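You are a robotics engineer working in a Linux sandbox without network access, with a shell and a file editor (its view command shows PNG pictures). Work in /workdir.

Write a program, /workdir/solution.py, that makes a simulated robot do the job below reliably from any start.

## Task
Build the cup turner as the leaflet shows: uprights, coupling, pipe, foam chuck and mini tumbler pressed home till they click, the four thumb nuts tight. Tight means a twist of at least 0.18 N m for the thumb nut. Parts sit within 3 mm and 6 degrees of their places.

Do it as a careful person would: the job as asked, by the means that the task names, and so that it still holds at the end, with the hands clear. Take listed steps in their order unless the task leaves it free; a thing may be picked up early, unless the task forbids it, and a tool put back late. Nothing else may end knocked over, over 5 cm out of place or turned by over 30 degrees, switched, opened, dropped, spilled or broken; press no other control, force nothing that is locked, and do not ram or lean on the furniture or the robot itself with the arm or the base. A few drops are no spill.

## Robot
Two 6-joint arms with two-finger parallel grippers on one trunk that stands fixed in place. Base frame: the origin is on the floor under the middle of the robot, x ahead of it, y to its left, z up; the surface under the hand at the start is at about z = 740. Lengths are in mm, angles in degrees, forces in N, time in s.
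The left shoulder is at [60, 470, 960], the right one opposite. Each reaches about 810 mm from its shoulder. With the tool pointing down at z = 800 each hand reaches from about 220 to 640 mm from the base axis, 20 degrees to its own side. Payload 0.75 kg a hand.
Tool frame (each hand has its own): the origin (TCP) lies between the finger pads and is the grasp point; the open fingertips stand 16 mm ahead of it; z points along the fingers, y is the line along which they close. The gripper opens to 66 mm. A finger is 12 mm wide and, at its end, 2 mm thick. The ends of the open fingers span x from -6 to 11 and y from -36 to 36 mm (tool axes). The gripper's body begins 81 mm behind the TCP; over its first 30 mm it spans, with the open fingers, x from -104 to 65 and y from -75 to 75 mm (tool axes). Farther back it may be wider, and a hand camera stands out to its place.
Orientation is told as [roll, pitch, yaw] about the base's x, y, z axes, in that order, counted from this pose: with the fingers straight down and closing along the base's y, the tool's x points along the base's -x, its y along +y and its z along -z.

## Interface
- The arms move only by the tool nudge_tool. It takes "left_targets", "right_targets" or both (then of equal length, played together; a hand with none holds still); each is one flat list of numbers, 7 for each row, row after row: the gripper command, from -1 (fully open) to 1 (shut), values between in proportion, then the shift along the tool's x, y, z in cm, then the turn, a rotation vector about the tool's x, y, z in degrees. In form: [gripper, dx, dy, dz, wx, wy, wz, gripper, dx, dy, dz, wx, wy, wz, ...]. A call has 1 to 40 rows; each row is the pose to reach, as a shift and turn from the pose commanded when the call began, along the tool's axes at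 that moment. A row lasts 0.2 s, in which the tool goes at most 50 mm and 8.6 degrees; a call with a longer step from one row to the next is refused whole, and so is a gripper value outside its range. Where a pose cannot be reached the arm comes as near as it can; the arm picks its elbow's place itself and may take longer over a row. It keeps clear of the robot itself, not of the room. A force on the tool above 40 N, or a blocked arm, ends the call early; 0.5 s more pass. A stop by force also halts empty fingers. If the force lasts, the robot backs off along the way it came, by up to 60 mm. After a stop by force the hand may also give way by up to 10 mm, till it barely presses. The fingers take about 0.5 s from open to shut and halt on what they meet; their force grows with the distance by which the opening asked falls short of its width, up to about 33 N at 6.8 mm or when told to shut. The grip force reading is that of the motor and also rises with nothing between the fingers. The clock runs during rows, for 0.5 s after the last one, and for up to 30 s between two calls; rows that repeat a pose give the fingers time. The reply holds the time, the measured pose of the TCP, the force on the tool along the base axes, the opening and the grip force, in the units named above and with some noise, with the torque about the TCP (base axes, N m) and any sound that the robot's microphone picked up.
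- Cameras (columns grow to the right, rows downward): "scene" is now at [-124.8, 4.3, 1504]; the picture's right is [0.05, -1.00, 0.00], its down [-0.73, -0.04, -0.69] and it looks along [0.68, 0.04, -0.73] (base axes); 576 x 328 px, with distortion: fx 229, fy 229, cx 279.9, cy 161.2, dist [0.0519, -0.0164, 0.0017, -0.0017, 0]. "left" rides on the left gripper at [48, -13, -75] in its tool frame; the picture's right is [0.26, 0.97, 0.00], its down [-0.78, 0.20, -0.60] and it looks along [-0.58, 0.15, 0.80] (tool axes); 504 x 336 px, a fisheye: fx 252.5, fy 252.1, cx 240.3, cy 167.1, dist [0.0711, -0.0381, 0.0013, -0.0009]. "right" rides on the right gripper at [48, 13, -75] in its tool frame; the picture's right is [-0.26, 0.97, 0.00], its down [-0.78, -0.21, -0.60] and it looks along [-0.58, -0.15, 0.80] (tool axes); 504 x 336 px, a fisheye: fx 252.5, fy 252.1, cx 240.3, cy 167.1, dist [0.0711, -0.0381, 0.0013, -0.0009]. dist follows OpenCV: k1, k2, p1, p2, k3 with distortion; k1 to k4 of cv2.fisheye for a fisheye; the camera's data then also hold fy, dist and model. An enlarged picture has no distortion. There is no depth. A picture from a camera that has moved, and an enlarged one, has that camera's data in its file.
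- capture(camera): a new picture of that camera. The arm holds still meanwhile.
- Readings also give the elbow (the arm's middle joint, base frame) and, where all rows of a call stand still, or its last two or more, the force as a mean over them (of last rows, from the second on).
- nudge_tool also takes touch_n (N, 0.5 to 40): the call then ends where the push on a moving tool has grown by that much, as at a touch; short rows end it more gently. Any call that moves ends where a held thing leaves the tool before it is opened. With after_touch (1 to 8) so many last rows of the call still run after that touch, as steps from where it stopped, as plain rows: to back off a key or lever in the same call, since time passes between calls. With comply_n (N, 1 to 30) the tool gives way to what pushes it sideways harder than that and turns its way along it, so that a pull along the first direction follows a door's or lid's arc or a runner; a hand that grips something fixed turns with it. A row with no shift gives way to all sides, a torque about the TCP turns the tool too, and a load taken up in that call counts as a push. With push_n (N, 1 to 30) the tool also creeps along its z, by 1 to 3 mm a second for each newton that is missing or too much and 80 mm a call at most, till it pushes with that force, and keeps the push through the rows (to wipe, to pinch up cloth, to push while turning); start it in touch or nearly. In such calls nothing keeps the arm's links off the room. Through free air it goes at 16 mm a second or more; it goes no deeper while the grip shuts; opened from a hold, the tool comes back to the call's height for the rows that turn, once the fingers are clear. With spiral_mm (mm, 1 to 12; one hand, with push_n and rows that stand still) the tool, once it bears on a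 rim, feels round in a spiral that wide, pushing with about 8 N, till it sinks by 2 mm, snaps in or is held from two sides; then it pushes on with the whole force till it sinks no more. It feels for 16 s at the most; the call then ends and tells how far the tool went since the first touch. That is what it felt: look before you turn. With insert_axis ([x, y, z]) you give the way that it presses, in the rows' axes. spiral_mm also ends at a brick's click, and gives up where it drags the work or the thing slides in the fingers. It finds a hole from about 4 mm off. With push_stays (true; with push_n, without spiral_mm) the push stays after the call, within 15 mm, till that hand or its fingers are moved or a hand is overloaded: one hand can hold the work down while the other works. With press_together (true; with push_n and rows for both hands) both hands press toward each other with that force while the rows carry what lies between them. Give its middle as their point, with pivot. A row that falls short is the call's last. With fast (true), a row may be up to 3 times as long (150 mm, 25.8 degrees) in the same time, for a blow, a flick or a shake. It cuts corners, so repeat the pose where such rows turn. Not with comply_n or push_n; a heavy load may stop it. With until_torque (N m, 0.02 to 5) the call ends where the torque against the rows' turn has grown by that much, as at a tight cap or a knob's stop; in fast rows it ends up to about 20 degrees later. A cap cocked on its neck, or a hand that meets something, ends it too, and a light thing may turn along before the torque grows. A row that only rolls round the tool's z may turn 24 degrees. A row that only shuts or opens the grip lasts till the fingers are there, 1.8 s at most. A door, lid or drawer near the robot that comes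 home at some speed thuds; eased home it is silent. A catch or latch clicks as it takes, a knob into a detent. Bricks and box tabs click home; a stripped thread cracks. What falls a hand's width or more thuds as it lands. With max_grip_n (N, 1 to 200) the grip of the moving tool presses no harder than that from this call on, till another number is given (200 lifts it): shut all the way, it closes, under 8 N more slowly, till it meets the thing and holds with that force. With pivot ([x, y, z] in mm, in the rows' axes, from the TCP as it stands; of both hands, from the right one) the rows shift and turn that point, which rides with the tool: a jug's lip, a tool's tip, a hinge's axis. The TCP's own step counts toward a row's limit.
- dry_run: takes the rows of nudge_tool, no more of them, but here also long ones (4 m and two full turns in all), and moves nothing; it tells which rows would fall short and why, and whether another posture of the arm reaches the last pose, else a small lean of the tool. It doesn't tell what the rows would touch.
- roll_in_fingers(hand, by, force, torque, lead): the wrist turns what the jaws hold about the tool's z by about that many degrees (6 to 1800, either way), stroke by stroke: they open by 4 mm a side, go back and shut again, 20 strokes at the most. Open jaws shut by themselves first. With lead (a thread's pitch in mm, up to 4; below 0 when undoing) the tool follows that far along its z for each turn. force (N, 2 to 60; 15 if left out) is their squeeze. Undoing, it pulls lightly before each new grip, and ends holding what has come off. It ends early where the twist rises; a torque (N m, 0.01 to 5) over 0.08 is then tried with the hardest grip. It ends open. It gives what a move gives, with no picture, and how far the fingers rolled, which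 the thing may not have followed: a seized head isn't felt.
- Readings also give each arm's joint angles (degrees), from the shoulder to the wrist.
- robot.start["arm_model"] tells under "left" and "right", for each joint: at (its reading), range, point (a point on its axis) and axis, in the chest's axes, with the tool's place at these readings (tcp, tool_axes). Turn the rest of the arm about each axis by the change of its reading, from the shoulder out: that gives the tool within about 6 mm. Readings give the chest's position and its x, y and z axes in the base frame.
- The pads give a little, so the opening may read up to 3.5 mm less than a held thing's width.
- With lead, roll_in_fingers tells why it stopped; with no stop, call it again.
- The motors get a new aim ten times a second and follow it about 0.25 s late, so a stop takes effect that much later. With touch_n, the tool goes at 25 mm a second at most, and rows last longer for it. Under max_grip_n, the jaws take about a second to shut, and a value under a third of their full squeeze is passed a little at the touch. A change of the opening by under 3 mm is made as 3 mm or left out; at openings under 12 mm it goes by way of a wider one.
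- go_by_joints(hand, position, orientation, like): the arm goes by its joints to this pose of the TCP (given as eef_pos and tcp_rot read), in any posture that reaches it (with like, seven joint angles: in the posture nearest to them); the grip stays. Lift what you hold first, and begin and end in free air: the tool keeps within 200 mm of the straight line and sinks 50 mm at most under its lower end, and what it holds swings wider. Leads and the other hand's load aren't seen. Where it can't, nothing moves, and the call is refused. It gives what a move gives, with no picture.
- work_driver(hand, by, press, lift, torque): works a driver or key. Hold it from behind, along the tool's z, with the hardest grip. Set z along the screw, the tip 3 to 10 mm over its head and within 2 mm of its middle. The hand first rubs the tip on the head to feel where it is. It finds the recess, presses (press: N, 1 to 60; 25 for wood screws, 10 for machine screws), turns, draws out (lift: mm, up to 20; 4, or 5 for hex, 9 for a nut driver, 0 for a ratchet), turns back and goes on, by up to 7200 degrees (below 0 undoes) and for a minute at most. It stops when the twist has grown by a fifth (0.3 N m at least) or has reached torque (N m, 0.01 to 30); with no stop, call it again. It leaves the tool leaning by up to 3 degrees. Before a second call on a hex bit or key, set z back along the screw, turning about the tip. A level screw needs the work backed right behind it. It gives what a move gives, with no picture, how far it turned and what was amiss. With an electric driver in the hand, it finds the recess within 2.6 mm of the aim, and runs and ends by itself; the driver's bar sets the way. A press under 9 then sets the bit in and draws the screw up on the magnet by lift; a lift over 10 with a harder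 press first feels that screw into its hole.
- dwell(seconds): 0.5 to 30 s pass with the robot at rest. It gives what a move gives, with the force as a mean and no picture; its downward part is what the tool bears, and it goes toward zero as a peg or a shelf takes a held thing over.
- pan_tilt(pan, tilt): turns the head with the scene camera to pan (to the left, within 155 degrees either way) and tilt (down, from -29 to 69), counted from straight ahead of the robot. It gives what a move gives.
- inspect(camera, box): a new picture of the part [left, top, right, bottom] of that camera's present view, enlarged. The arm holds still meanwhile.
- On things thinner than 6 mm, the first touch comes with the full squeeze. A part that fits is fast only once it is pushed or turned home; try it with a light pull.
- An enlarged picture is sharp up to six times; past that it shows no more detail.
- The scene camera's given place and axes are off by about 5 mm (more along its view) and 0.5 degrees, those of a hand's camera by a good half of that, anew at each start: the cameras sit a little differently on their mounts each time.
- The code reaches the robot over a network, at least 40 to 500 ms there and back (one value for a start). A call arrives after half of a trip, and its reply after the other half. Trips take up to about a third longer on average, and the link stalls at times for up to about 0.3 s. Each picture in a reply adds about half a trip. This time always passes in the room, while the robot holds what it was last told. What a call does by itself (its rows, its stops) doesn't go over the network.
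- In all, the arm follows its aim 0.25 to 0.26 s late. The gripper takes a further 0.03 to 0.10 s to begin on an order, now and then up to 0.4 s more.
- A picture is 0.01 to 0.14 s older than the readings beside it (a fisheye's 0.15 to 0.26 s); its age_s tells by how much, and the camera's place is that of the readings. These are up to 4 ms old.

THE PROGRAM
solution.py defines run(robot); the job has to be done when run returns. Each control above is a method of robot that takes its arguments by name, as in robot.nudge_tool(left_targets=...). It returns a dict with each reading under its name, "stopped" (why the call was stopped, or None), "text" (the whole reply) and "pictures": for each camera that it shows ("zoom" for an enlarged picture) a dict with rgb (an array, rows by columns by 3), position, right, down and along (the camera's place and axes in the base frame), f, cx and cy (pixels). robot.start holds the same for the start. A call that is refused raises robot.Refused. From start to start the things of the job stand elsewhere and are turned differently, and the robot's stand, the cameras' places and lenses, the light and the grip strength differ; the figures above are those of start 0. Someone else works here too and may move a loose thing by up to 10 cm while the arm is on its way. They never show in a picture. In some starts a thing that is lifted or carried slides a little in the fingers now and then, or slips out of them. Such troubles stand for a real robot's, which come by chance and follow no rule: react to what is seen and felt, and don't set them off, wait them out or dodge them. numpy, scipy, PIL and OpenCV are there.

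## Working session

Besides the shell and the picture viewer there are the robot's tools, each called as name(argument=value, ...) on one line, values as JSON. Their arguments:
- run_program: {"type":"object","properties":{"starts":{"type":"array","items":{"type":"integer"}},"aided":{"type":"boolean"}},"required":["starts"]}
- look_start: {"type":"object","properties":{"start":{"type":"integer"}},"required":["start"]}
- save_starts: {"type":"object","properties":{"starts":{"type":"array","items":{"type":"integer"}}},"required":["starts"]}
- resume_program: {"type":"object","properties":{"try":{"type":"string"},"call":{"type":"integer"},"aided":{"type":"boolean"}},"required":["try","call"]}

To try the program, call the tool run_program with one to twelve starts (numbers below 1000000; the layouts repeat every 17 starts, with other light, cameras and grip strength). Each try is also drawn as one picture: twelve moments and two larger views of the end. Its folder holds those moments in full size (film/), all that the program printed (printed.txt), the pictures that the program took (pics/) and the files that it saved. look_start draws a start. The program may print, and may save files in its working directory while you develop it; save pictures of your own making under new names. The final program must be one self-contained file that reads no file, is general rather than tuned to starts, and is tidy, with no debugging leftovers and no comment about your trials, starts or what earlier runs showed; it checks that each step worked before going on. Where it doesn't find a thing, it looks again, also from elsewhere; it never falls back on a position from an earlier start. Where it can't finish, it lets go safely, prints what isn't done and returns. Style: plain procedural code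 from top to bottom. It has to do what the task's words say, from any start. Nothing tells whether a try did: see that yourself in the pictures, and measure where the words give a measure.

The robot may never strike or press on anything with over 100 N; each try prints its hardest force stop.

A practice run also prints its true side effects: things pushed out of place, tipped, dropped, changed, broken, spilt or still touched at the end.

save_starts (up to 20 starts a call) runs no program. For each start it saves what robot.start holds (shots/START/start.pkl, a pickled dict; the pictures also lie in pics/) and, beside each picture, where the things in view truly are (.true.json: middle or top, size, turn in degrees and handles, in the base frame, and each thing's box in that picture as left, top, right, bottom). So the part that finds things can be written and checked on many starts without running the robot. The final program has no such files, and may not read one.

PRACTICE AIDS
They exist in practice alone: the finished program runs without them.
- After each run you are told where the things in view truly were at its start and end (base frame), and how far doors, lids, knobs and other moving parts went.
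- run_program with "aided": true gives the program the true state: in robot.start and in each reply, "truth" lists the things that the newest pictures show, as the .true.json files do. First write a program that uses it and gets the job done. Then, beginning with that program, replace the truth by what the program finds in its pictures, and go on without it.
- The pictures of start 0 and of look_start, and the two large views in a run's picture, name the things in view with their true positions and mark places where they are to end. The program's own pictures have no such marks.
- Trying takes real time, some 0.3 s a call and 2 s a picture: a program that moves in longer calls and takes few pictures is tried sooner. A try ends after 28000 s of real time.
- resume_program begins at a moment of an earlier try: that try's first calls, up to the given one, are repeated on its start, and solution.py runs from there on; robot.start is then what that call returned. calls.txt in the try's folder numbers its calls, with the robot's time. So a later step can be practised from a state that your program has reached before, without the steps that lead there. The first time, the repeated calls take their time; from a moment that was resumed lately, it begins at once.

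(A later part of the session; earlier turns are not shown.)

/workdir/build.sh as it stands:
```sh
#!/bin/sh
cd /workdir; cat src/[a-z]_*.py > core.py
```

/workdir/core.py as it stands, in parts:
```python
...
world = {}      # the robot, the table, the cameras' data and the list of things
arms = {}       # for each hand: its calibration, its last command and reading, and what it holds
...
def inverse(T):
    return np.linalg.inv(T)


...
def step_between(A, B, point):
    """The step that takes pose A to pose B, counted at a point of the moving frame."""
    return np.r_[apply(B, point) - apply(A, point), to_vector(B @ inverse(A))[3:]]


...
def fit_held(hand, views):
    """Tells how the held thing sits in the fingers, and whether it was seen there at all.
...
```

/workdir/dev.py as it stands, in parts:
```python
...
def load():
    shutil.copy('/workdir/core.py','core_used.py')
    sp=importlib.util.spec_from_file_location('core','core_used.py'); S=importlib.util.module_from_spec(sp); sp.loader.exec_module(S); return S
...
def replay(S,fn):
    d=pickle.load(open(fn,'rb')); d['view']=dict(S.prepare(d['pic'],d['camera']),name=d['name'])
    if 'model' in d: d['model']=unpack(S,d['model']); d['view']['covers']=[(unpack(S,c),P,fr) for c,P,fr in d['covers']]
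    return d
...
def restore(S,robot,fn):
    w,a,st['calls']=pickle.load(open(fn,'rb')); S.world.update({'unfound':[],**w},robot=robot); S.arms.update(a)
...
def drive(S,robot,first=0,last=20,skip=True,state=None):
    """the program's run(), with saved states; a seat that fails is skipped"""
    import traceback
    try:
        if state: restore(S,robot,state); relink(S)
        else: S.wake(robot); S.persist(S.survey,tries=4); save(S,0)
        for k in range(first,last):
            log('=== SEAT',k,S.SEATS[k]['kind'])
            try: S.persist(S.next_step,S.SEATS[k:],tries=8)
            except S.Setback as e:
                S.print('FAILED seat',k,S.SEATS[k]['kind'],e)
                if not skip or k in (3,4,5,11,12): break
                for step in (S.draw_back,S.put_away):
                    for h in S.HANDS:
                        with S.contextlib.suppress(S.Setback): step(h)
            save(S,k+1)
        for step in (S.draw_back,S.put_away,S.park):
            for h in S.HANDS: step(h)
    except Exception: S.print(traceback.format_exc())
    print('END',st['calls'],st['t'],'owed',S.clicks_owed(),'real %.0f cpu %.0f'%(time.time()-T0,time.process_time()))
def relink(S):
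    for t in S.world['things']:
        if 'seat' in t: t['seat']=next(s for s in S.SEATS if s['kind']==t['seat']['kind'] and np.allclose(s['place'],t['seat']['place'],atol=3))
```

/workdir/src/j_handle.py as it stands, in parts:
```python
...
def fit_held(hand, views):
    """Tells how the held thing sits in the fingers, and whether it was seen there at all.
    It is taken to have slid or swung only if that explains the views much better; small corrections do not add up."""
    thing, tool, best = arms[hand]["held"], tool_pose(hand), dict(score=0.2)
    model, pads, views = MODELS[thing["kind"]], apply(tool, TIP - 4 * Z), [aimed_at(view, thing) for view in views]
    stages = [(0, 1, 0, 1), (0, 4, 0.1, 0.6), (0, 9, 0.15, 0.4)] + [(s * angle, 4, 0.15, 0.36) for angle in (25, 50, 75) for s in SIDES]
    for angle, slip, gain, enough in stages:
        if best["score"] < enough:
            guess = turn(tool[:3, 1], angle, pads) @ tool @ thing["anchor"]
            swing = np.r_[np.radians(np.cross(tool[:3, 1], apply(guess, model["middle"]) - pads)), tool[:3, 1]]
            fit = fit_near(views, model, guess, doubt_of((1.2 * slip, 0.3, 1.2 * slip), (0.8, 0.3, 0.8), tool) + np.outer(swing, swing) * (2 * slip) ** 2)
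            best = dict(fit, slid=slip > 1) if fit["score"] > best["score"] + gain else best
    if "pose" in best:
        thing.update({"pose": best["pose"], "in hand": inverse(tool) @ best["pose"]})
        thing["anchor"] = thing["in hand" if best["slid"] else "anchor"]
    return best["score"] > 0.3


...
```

View /tmp/m.jpg

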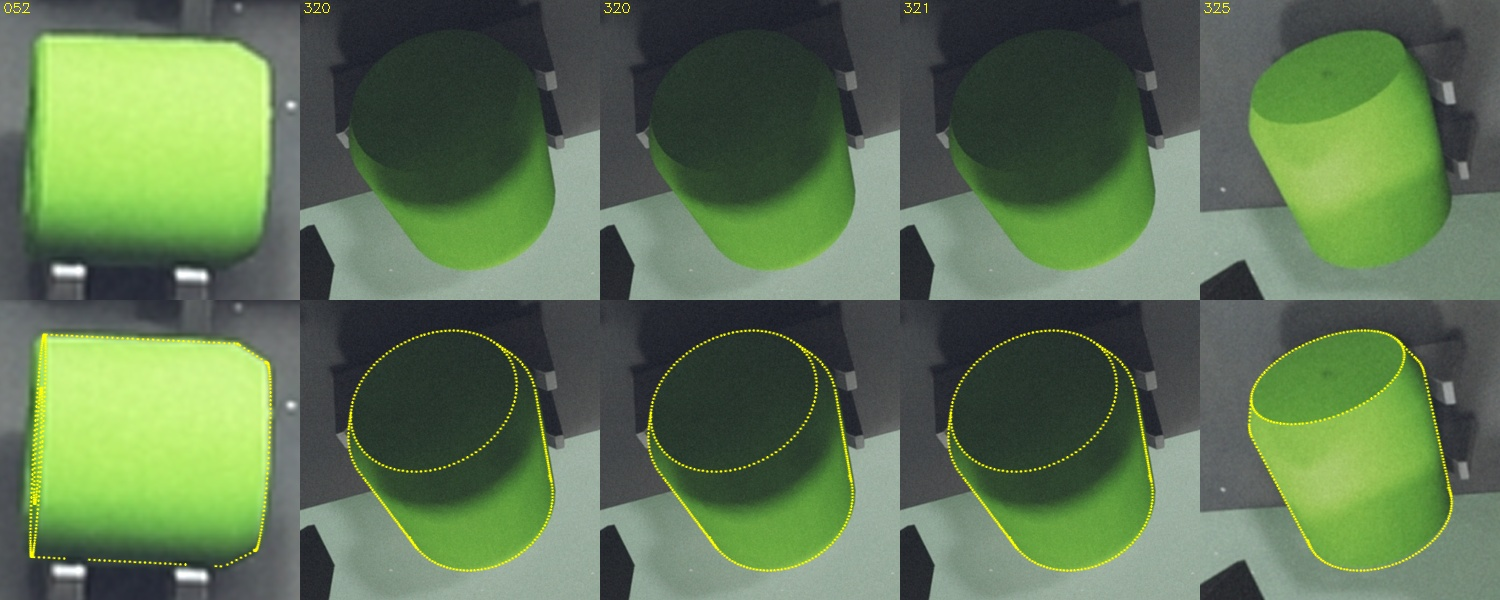

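```bash
cd /workdir; ./build.sh; python -m pyflakes core.py 2>&1 | head; cat > /tmp/u1.py <<'E'
import sys,os; sys.path.insert(0,'/workdir'); os.chdir('/tmp/t1')
import dev,numpy as np
S=dev.load()
class R: pass
dev.restore(S,R,'/workdir/runs/051_start217/state_1.pkl'); dev.relink(S)
peg=[t for t in S.world['things'] if t['kind']=='cord peg' and 'seat' not in t][0]
for n in (106,116,126,136):
    d=dev.replay(S,f'/workdir/runs/051_start217/ov/{n}.pkl'); tool=d['tools']['left'][0]
    S.tool_pose=lambda h:d['tools'][h][0]; S.arms['left']['opening']=d['tools']['left'][1]
    if n==106: peg.update({'anchor':S.inverse(tool)@d['T'],'in hand':S.inverse(tool)@d['T']}); first=peg['anchor']
    peg['pose']=tool@peg['in hand']; S.arms['left']['held']=peg
    r=S.fit_held('left',[d['view']]); print(n,r,S.step_between(first,peg['in hand'],np.zeros(3)),S.step_between(first,peg['in hand'],70*S.Z))
E
python /tmp/u1.py; python tools/fake.py 13 2>&1 | tail -4
```

```text
python3.13: No module named pyflakes
106 True [ 0.7  1.2 -1.3  0.9  2.1 -0.1] [ 3.3  0.1 -1.4  0.9  2.1 -0.1]
116 False [ 0.7  1.3 -1.5  1.3  2.4 -0.1] [ 3.7 -0.2 -1.6  1.3  2.4 -0.1]
126 False [ 0.8  1.3 -1.5  1.2  2.3 -0.1] [ 3.6 -0.1 -1.6  1.2  2.3 -0.1]
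136 False [ 0.8  1.1 -1.5  0.6  1.1 -0. ] [ 2.1  0.4 -1.5  0.6  1.1 -0. ]
13 t 1444 calls 465 pics 116 cpu 91 BASE [462. 118.] | cord peg l[-11, -48] R<0 R>air90 L<air90 L>seat0 | cord peg R<0 R>air90 L<air90 L>seat0 | drip pan R<30 R>seat30 | motor upright L<30 L>stop30 L<0 L>seat0 | pipe upright L<15 L>seat15 | motor L<30 L>seat0 | thumb nut R<15 R>stop15 L<0 L>seat0 | thumb nut R<0 R>air90 L<air77 L>stop15 L<0 L>seat0 | coupling L<0 L>seat0 helpr[146, -52, 22]/0 | pipe ASIDE tumbler [ 461. -380.  767.] R<41 R>air33 L<air15 L>seat0 helpr[146, -52, 22]/0 | thumb nut R<15 R>stop15 L<15 L>stop15 L<0 L>seat0 | thumb nut R<15 R>stop15 L<15 L>stop15 L<0 L>seat0 | foam chuck R<33 R>stop30 R<15 R>seat21 helpl[-125, 0, 138]/0 | tumbler R<21 R>seat21 helpl[-125, 0, 138]/0
```

```bash
cd /workdir; python - <<'E'
import sys; sys.path.insert(0,'/tmp'); from ed import *
sub('src/j_handle.py','    return best["score"] > 0.3\n','    return best["score"] > 0.27\n')
E
sed -i 's/tries=8/tries=12/; s/if not skip or k in (3,4,5,11,12): break/break/' dev.py; tools/mk.sh 'last=20'; python -c "import core"; python -c "print([(s,s%17) for s in (234,235,245,246,238,242,237,249)])"
```

```text
[(234, 13), (235, 14), (245, 7), (246, 8), (238, 0), (242, 4), (237, 16), (249, 11)]
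```

run_program(starts=[234,235,245,246,238,242,237,249])

```text
start 234: the program ran to its end; ended at 1179 s after 446 calls; force stops 0; side effects: none; picture: runs/052_start234/film.png
truly, at the start (base frame, mm): turner base middle [591.0, 186.0, 753.0], turned 148.0 degrees; motor clamp middle [576.0, 550.0, 767.0], turned -40.0 degrees; thick washer middle [473.0, 541.0, 760.0], turned 90.0 degrees; thick washer middle [473.0, 487.0, 760.0], turned 90.0 degrees; pipe clamp middle [565.0, 468.0, 760.0], turned -90.0 degrees; thick washer middle [473.0, 433.0, 760.0], turned 90.0 degrees; thick washer middle [473.0, 379.0, 760.0], turned 90.0 degrees; gear motor middle [685.0, 391.0, 777.0], turned 179.0 degrees; drip pan middle [550.0, -158.0, 758.0], turned -90.0 degrees; cord peg middle [551.0, -264.0, 786.0], turned 90.0 degrees; cord peg middle [551.0, -300.0, 786.0], turned 90.0 degrees; motor upright middle [685.0, 540.0, 823.0], turned -90.0 degrees; thumb nut middle [473.0, -58.0, 748.0], turned 154.0 degrees; thumb nut middle [410.0, -157.0, 748.0], turned 0.0 degrees; pipe upright middle [685.0, 468.0, 816.0], turned -90.0 degrees; thumb nut middle [481.0, -236.0, 762.0], turned 90.0 degrees
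truly, at the end (base frame, mm): turner base middle [499.0, 172.0, 755.0], turned -89.0 degrees; motor clamp middle [576.0, 550.0, 767.0], turned -40.0 degrees; thick washer middle [473.0, 541.0, 760.0], turned 90.0 degrees; thick washer middle [473.0, 487.0, 760.0], turned 90.0 degrees; pipe clamp middle [565.0, 468.0, 760.0], turned -90.0 degrees; thick washer middle [473.0, 433.0, 760.0], turned 90.0 degrees; thick washer middle [473.0, 379.0, 760.0], turned 90.0 degrees; gear motor middle [685.0, 391.0, 777.0], turned 179.0 degrees; drip pan middle [550.0, -160.0, 758.0], turned -89.0 degrees; cord peg middle [579.0, -10.0, 744.0], turned 32.0 degrees; cord peg middle [545.0, 239.0, 785.0], turned -45.0 degrees; motor upright middle [685.0, 540.0, 823.0], turned -90.0 degrees; thumb nut middle [477.0, -83.0, 748.0], turned 151.0 degrees; thumb nut middle [410.0, -157.0, 748.0], turned 0.0 degrees; pipe upright middle [685.0, 468.0, 816.0], turned -90.0 degrees; thumb nut middle [481.0, -238.0, 762.0], turned 91.0 degrees
[90 221s] Setback: something is in the hand's way.
[96 230s] Setback: something is in the hand's way.
[115 257s] Setback: the cord peg is not seen in the fingers.
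[121 289s] Setback: the cord peg is not where it was.
[126 306s] Setback: no grip on the cord peg leads to its place.
[175 441s] Setback: the cord peg is not seen in the fingers.
[235 588s] Setback: the cord peg did not go in.
[260 622s] Setback: no grip on the cord peg leads to its place.
[276 673s] Setback: no grip on the cord peg leads to its place.
[303 736s] Setback: no grip on the cord peg leads to its place.
[318 782s] Setback: no grip on the cord peg leads to its place.
[333 833s] Setback: no grip on the cord peg leads to its place.
[348 880s] Setback: no grip on the cord peg leads to its place.
[365 930s] Setback: no grip on the cord peg leads to its place.
[382 975s] Setback: no grip on the cord peg leads to its place.
[396 1016s] Setback: no grip on the cord peg leads to its place.
[413 1064s] Setback: no grip on the cord peg leads to its place.
[427 1108s] Setback: no grip on the cord peg leads to its place.
[443 1153s] Setback: no grip on the cord peg leads to its place.
[443 1153s] FAILED seat 1 cord peg it failed 12 times
END 446 1179.3 owed 0 real 1700 cpu 409

start 235: the program ran to its end; ended at 632 s after 307 calls; force stops 0; side effects: none; picture: runs/052_start235/film.png
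truly, at the start (base frame, mm): turner base middle [562.0, -108.0, 753.0], turned -90.0 degrees; motor clamp middle [457.0, 385.0, 764.0], turned -141.0 degrees; thick washer middle [373.0, 341.0, 760.0], turned 90.0 degrees; thick washer middle [373.0, 287.0, 760.0], turned 90.0 degrees; pipe clamp middle [318.0, 304.0, 750.0], turned -1.0 degrees; thick washer middle [373.0, 233.0, 760.0], turned 90.0 degrees; gear motor middle [585.0, 191.0, 777.0], turned 179.0 degrees; drip pan middle [462.0, -365.0, 758.0], turned -92.0 degrees; cord peg middle [458.0, -471.0, 786.0], turned 88.0 degrees; cord peg middle [457.0, -507.0, 786.0], turned 88.0 degrees; motor upright middle [644.0, 353.0, 823.0], turned 11.0 degrees; thumb nut middle [363.0, -287.0, 749.0], turned -59.0 degrees; thumb nut middle [392.0, -385.0, 762.0], turned 88.0 degrees; pipe upright middle [585.0, 268.0, 816.0], turned -90.0 degrees; thumb nut middle [372.0, -443.0, 758.0], turned -134.0 degrees; thumb nut middle [373.0, -340.0, 757.0], turned -92.0 degrees
truly, at the end (base frame, mm): turner base middle [377.0, -90.0, 753.0], turned -90.0 degrees; motor clamp middle [457.0, 385.0, 764.0], turned -141.0 degrees; thick washer middle [373.0, 341.0, 760.0], turned 90.0 degrees; thick washer middle [373.0, 287.0, 760.0], turned 90.0 degrees; pipe clamp middle [318.0, 304.0, 750.0], turned -1.0 degrees; thick washer middle [373.0, 233.0, 760.0], turned 90.0 degrees; thick washer middle [373.0, 179.0, 760.0], turned 90.0 degrees; gear motor middle [585.0, 191.0, 777.0], turned 179.0 degrees; drip pan middle [443.0, -388.0, 758.0], turned -92.0 degrees; cord peg middle [424.0, -24.0, 781.0], turned 121.0 degrees; cord peg middle [329.0, -25.0, 781.0], turned 151.0 degrees; motor upright middle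 [644.0, 353.0, 823.0], turned 11.0 degrees; thumb nut middle [363.0, -287.0, 749.0], turned -59.0 degrees; thumb nut middle [392.0, -385.0, 762.0], turned 88.0 degrees; pipe upright middle [585.0, 268.0, 816.0], turned -90.0 degrees; thumb nut middle [372.0, -443.0, 758.0], turned -134.0 degrees
[134 251s] Setback: the drip pan is not where it was.
[145 268s] Setback: no grip on the drip pan leads to its place.
[159 300s] Setback: no grip on the drip pan leads to its place.
[176 335s] Setback: no grip on the drip pan leads to its place.
[190 367s] Setback: no grip on the drip pan leads to its place.
[207 405s] Setback: no grip on the drip pan leads to its place.
[222 440s] Setback: no grip on the drip pan leads to its place.
[238 473s] Setback: no grip on the drip pan leads to its place.
[254 508s] Setback: no grip on the drip pan leads to its place.
[269 543s] Setback: no grip on the drip pan leads to its place.
[286 580s] Setback: no grip on the drip pan leads to its place.
[304 619s] Setback: no grip on the drip pan leads to its place.
[304 619s] FAILED seat 2 drip pan it failed 12 times
END 307 631.8 owed 0 real 927 cpu 186

start 245: the program ran to its end; ended at 1890 s after 1085 calls; force stops 0; side effects: none; picture: runs/052_start245/film.png
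truly, at the start (base frame, mm): turner base middle [527.0, -2.0, 753.0], turned 63.0 degrees; motor clamp middle [529.0, 363.0, 767.0], turned -95.0 degrees; thick washer middle [423.0, 391.0, 760.0], turned 90.0 degrees; thick washer middle [423.0, 337.0, 760.0], turned 90.0 degrees; pipe clamp middle [515.0, 318.0, 760.0], turned -90.0 degrees; thick washer middle [423.0, 283.0, 760.0], turned 90.0 degrees; thick washer middle [423.0, 229.0, 760.0], turned 90.0 degrees; gear motor middle [635.0, 241.0, 777.0], turned 179.0 degrees; drip pan middle [497.0, -300.0, 758.0], turned -90.0 degrees; cord peg middle [497.0, -406.0, 786.0], turned 90.0 degrees; cord peg middle [497.0, -442.0, 786.0], turned 90.0 degrees; motor upright middle [641.0, 524.0, 756.0], turned -130.0 degrees; thumb nut middle [402.0, -237.0, 757.0], turned -40.0 degrees; thumb nut middle [442.0, -321.0, 759.0], turned -162.0 degrees; pipe upright middle [635.0, 318.0, 816.0], turned -90.0 degrees; thumb nut middle [398.0, -372.0, 757.0], turned 3.0 degrees
truly, at the end (base frame, mm): turner base middle [427.0, -150.0, 753.0], turned -87.0 degrees; motor clamp middle [421.0, -24.0, 859.0], turned -87.0 degrees; thick washer middle [460.0, -23.0, 879.0], turned 110.0 degrees; thick washer middle [382.0, -27.0, 879.0], turned 78.0 degrees; pipe clamp middle [428.0, -142.0, 852.0], turned -87.0 degrees; thick washer middle [467.0, -140.0, 865.0], turned 4.0 degrees; thick washer middle [387.0, -143.0, 865.0], turned 91.0 degrees; gear motor middle [421.0, -34.0, 840.0], turned -177.0 degrees; drip pan middle [430.0, -236.0, 770.0], turned -87.0 degrees; cord peg middle [472.0, -82.0, 781.0], turned -117.0 degrees; cord peg middle [376.0, -86.0, 781.0], turned -162.0 degrees; motor upright middle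 [421.0, -25.0, 820.0], turned 93.0 degrees; thumb nut middle [461.0, -23.0, 888.0], turned 42.0 degrees; thumb nut middle [381.0, -27.0, 888.0], turned -83.0 degrees; pipe upright middle [427.0, -142.0, 813.0], turned -87.0 degrees; thumb nut middle [467.0, -140.0, 874.0], turned -23.0 degrees
[252 449s] Setback: the pipe upright did not go in.
[609 1084s] Setback: the move was stopped: stopped in row 5 (right hand): the held thing left the tool; the commanded pose is now the measured one.
[623 1108s] Setback: the pipe is not where it was.
[648 1149s] Setback: the pipe was missed by the fingers.
[804 1373s] Setback: no grip on the thumb nut leads to its place.
[819 1401s] Setback: no grip on the thumb nut leads to its place.
[837 1442s] Setback: the thumb nut is not where it was.
[916 1596s] Setback: the thumb nut is not where it was.
[1029 1808s] Setback: the move was stopped: stopped in row 5 (right hand): the held thing left the tool; the commanded pose is now the measured one.
END 1085 1890.4 owed 0 real 3344 cpu 281

start 246: the program ran to its end; ended at 1868 s after 941 calls; force stops 0; side effects: none; picture: runs/052_start246/film.png
truly, at the start (base frame, mm): turner base middle [483.0, 57.0, 753.0], turned -151.0 degrees; motor clamp middle [439.0, 528.0, 764.0], turned 140.0 degrees; thick washer middle [373.0, 491.0, 760.0], turned 90.0 degrees; thick washer middle [373.0, 437.0, 760.0], turned 90.0 degrees; pipe clamp middle [454.0, 434.0, 760.0], turned 105.0 degrees; thick washer middle [373.0, 383.0, 760.0], turned 90.0 degrees; thick washer middle [373.0, 329.0, 760.0], turned 90.0 degrees; gear motor middle [585.0, 341.0, 777.0], turned 1.0 degrees; drip pan middle [455.0, -212.0, 758.0], turned -89.0 degrees; cord peg middle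 [456.0, -318.0, 786.0], turned 91.0 degrees; cord peg middle [456.0, -354.0, 786.0], turned 91.0 degrees; motor upright middle [578.0, 612.0, 756.0], turned 88.0 degrees; thumb nut middle [343.0, -192.0, 749.0], turned 31.0 degrees; thumb nut middle [361.0, -247.0, 757.0], turned 134.0 degrees; pipe upright middle [585.0, 418.0, 816.0], turned -90.0 degrees; thumb nut middle [393.0, -302.0, 759.0], turned -89.0 degrees
truly, at the end (base frame, mm): turner base middle [366.0, 51.0, 753.0], turned -92.0 degrees; motor clamp middle [372.0, 175.0, 859.0], turned 88.0 degrees; thick washer middle [411.0, 174.0, 879.0], turned 86.0 degrees; thick washer middle [332.0, 177.0, 879.0], turned 102.0 degrees; pipe clamp middle [367.0, 59.0, 852.0], turned 88.0 degrees; thick washer middle [407.0, 57.0, 865.0], turned 117.0 degrees; thick washer middle [327.0, 61.0, 865.0], turned 87.0 degrees; gear motor middle [370.0, 166.0, 840.0], turned 178.0 degrees; drip pan middle [364.0, -34.0, 770.0], turned -92.0 degrees; cord peg middle [416.0, 115.0, 781.0], turned -174.0 degrees; cord peg middle [321.0, 119.0, 781.0], turned 100.0 degrees; motor upright middle [371.0, 176.0, 820.0], turned -92.0 degrees; thumb nut middle [411.0, 174.0, 888.0], turned -11.0 degrees; thumb nut middle [331.0, 177.0, 888.0], turned 0.0 degrees; pipe upright middle [366.0, 59.0, 813.0], turned -92.0 degrees; thumb nut middle [406.0, 57.0, 874.0], turned 89.0 degrees
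[398 784s] Setback: the base is not where it was.
[738 1470s] Setback: the base is not where it was.
[847 1707s] Setback: the base is not where it was.
END 941 1868.2 owed 0 real 3130 cpu 235

start 238: the program ran to its end; ended at 1425 s after 821 calls; force stops 0; side effects: none; picture: runs/052_start238/film.png
truly, at the start (base frame, mm): turner base middle [481.0, 73.0, 753.0], turned -114.0 degrees; motor clamp middle [390.0, 530.0, 764.0], turned -31.0 degrees; thick washer middle [308.0, 497.0, 760.0], turned 91.0 degrees; thick washer middle [309.0, 443.0, 760.0], turned 91.0 degrees; pipe clamp middle [401.0, 426.0, 760.0], turned -89.0 degrees; thick washer middle [310.0, 389.0, 760.0], turned 91.0 degrees; thick washer middle [311.0, 335.0, 760.0], turned 91.0 degrees; gear motor middle [523.0, 351.0, 777.0], turned -180.0 degrees; drip pan middle [406.0, -212.0, 758.0], turned -95.0 degrees; cord peg middle [396.0, -317.0, 786.0], turned 85.0 degrees; cord peg middle [393.0, -353.0, 786.0], turned 85.0 degrees; motor upright middle [520.0, 500.0, 823.0], turned -89.0 degrees; thumb nut middle [340.0, -174.0, 762.0], turned 85.0 degrees; thumb nut middle [306.0, -130.0, 749.0], turned 86.0 degrees; pipe upright middle [521.0, 428.0, 816.0], turned -89.0 degrees; thumb nut middle [330.0, -282.0, 762.0], turned 85.0 degrees
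truly, at the end (base frame, mm): turner base middle [307.0, 90.0, 753.0], turned -90.0 degrees; motor clamp middle [306.0, 215.0, 859.0], turned -90.0 degrees; thick washer middle [346.0, 215.0, 879.0], turned 91.0 degrees; thick washer middle [267.0, 214.0, 879.0], turned 91.0 degrees; pipe clamp middle [308.0, 96.0, 852.0], turned -90.0 degrees; thick washer middle [348.0, 97.0, 865.0], turned 106.0 degrees; thick washer middle [267.0, 98.0, 865.0], turned 84.0 degrees; gear motor middle [307.0, 205.0, 841.0], turned -11.0 degrees; drip pan middle [307.0, 5.0, 770.0], turned -90.0 degrees; cord peg middle [355.0, 156.0, 781.0], turned -164.0 degrees; cord peg middle [259.0, 155.0, 781.0], turned 45.0 degrees; motor upright middle [307.0, 215.0, 820.0], turned -90.0 degrees; thumb nut middle [347.0, 215.0, 888.0], turned 95.0 degrees; thumb nut middle [267.0, 214.0, 888.0], turned 97.0 degrees; pipe upright middle [307.0, 98.0, 813.0], turned -90.0 degrees; thumb nut middle [347.0, 98.0, 874.0], turned -21.0 degrees
END 821 1424.6 owed 0 real 2588 cpu 181

start 242: the program ran to its end; ended at 1667 s after 936 calls; force stops 0; side effects: none; picture: runs/052_start242/film.png
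truly, at the start (base frame, mm): turner base middle [539.0, 2.0, 753.0], turned 104.0 degrees; motor clamp middle [461.0, 403.0, 767.0], turned -90.0 degrees; thick washer middle [369.0, 404.0, 760.0], turned 90.0 degrees; thick washer middle [369.0, 350.0, 760.0], turned 90.0 degrees; pipe clamp middle [461.0, 331.0, 760.0], turned -90.0 degrees; thick washer middle [369.0, 296.0, 760.0], turned 90.0 degrees; thick washer middle [369.0, 242.0, 760.0], turned 90.0 degrees; gear motor middle [581.0, 255.0, 777.0], turned 179.0 degrees; drip pan middle [466.0, -307.0, 758.0], turned -100.0 degrees; cord peg middle [449.0, -411.0, 786.0], turned 80.0 degrees; cord peg middle [443.0, -447.0, 786.0], turned 80.0 degrees; motor upright middle [581.0, 404.0, 823.0], turned -90.0 degrees; thumb nut middle [402.0, -265.0, 762.0], turned 80.0 degrees; thumb nut middle [393.0, -318.0, 762.0], turned 80.0 degrees; pipe upright middle [581.0, 332.0, 816.0], turned -90.0 degrees; thumb nut middle [384.0, -371.0, 762.0], turned 80.0 degrees
truly, at the end (base frame, mm): turner base middle [361.0, 49.0, 753.0], turned -89.0 degrees; motor clamp middle [360.0, 174.0, 859.0], turned -89.0 degrees; thick washer middle [400.0, 175.0, 879.0], turned 91.0 degrees; thick washer middle [319.0, 173.0, 879.0], turned 89.0 degrees; pipe clamp middle [361.0, 57.0, 852.0], turned -89.0 degrees; thick washer middle [401.0, 58.0, 865.0], turned 14.0 degrees; thick washer middle [321.0, 57.0, 865.0], turned 97.0 degrees; gear motor middle [360.0, 165.0, 840.0], turned -179.0 degrees; drip pan middle [364.0, -37.0, 770.0], turned -88.0 degrees; cord peg middle [408.0, 116.0, 781.0], turned 90.0 degrees; cord peg middle [312.0, 115.0, 781.0], turned 106.0 degrees; motor upright middle [359.0,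 174.0, 820.0], turned -89.0 degrees; thumb nut middle [399.0, 175.0, 888.0], turned 39.0 degrees; thumb nut middle [319.0, 173.0, 888.0], turned -147.0 degrees; pipe upright middle [361.0, 57.0, 813.0], turned -89.0 degrees; thumb nut middle [401.0, 58.0, 874.0], turned 125.0 degrees
[480 859s] Setback: the move was stopped: stopped in row 6 (left hand): the held thing left the tool; the commanded pose is now the measured one.
END 936 1667.2 owed 0 real 2908 cpu 209

start 237: the program ran to its end; ended at 1421 s after 773 calls; force stops 0; side effects: none; picture: runs/052_start237/film.png
truly, at the start (base frame, mm): turner base middle [451.0, -10.0, 753.0], turned -110.0 degrees; motor clamp middle [440.0, 431.0, 764.0], turned 11.0 degrees; thick washer middle [360.0, 384.0, 760.0], turned 95.0 degrees; thick washer middle [365.0, 330.0, 760.0], turned 95.0 degrees; pipe clamp middle [458.0, 319.0, 760.0], turned -85.0 degrees; thick washer middle [369.0, 276.0, 760.0], turned 95.0 degrees; thick washer middle [374.0, 223.0, 760.0], turned 95.0 degrees; gear motor middle [584.0, 252.0, 777.0], turned -176.0 degrees; drip pan middle [447.0, -300.0, 758.0], turned -90.0 degrees; cord peg middle [447.0, -406.0, 786.0], turned 90.0 degrees; cord peg middle [447.0, -442.0, 786.0], turned 90.0 degrees; motor upright middle [572.0, 400.0, 823.0], turned -85.0 degrees; thumb nut middle [347.0, -225.0, 749.0], turned -71.0 degrees; thumb nut middle [387.0, -284.0, 757.0], turned 117.0 degrees; pipe upright middle [578.0, 329.0, 816.0], turned -85.0 degrees; thumb nut middle [377.0, -377.0, 762.0], turned 90.0 degrees
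truly, at the end (base frame, mm): turner base middle [355.0, -52.0, 753.0], turned -88.0 degrees; motor clamp middle [349.0, 73.0, 859.0], turned -88.0 degrees; thick washer middle [389.0, 75.0, 879.0], turned 108.0 degrees; thick washer middle [310.0, 72.0, 879.0], turned 93.0 degrees; pipe clamp middle [354.0, -44.0, 852.0], turned -87.0 degrees; thick washer middle [395.0, -42.0, 865.0], turned 121.0 degrees; thick washer middle [315.0, -45.0, 865.0], turned 92.0 degrees; gear motor middle [350.0, 64.0, 840.0], turned -177.0 degrees; drip pan middle [359.0, -137.0, 770.0], turned -87.0 degrees; cord peg middle [400.0, 16.0, 781.0], turned -177.0 degrees; cord peg middle [304.0, 12.0, 781.0], turned -162.0 degrees; motor upright middle [349.0, 73.0, 820.0], turned -88.0 degrees; thumb nut middle [309.0, 72.0, 888.0], turned -43.0 degrees; thumb nut middle [389.0, 75.0, 888.0], turned 5.0 degrees; pipe upright middle [354.0, -44.0, 813.0], turned -88.0 degrees; thumb nut middle [394.0, -42.0, 874.0], turned 41.0 degrees
END 773 1420.8 owed 0 real 2559 cpu 183

start 249: the program ran to its end; ended at 1697 s after 832 calls; force stops 0; side effects: none; picture: runs/052_start249/film.png
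truly, at the start (base frame, mm): turner base middle [578.0, 138.0, 753.0], turned 147.0 degrees; motor clamp middle [540.0, 575.0, 764.0], turned -20.0 degrees; thick washer middle [423.0, 541.0, 760.0], turned 90.0 degrees; thick washer middle [423.0, 487.0, 760.0], turned 90.0 degrees; pipe clamp middle [515.0, 468.0, 760.0], turned -90.0 degrees; thick washer middle [423.0, 433.0, 760.0], turned 90.0 degrees; thick washer middle [423.0, 379.0, 760.0], turned 90.0 degrees; gear motor middle [635.0, 391.0, 777.0], turned 179.0 degrees; drip pan middle [522.0, -167.0, 758.0], turned -105.0 degrees; cord peg middle [494.0, -269.0, 786.0], turned 75.0 degrees; cord peg middle [485.0, -304.0, 786.0], turned 75.0 degrees; motor upright middle [635.0, 540.0, 823.0], turned -90.0 degrees; thumb nut middle [465.0, -85.0, 757.0], turned -114.0 degrees; thumb nut middle [448.0, -171.0, 762.0], turned 75.0 degrees; pipe upright middle [635.0, 468.0, 816.0], turned -90.0 degrees; thumb nut middle [410.0, -212.0, 757.0], turned -85.0 degrees
truly, at the end (base frame, mm): turner base middle [409.0, 133.0, 753.0], turned -91.0 degrees; motor clamp middle [412.0, 258.0, 859.0], turned -91.0 degrees; thick washer middle [452.0, 257.0, 879.0], turned 74.0 degrees; thick washer middle [372.0, 259.0, 879.0], turned 77.0 degrees; pipe clamp middle [410.0, 141.0, 852.0], turned -91.0 degrees; thick washer middle [450.0, 140.0, 865.0], turned 89.0 degrees; thick washer middle [370.0, 142.0, 865.0], turned 74.0 degrees; gear motor middle [411.0, 249.0, 840.0], turned 179.0 degrees; drip pan middle [409.0, 49.0, 770.0], turned -91.0 degrees; cord peg middle [459.0, 198.0, 781.0], turned 134.0 degrees; cord peg middle [363.0, 200.0, 781.0], turned -90.0 degrees; motor upright middle [412.0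, 258.0, 820.0], turned -91.0 degrees; thumb nut middle [452.0, 258.0, 888.0], turned -145.0 degrees; thumb nut middle [372.0, 259.0, 888.0], turned 94.0 degrees; pipe upright middle [410.0, 141.0, 813.0], turned -91.0 degrees; thumb nut middle [450.0, 141.0, 874.0], turned -29.0 degrees
END 832 1696.4 owed 0 real 3016 cpu 231
```

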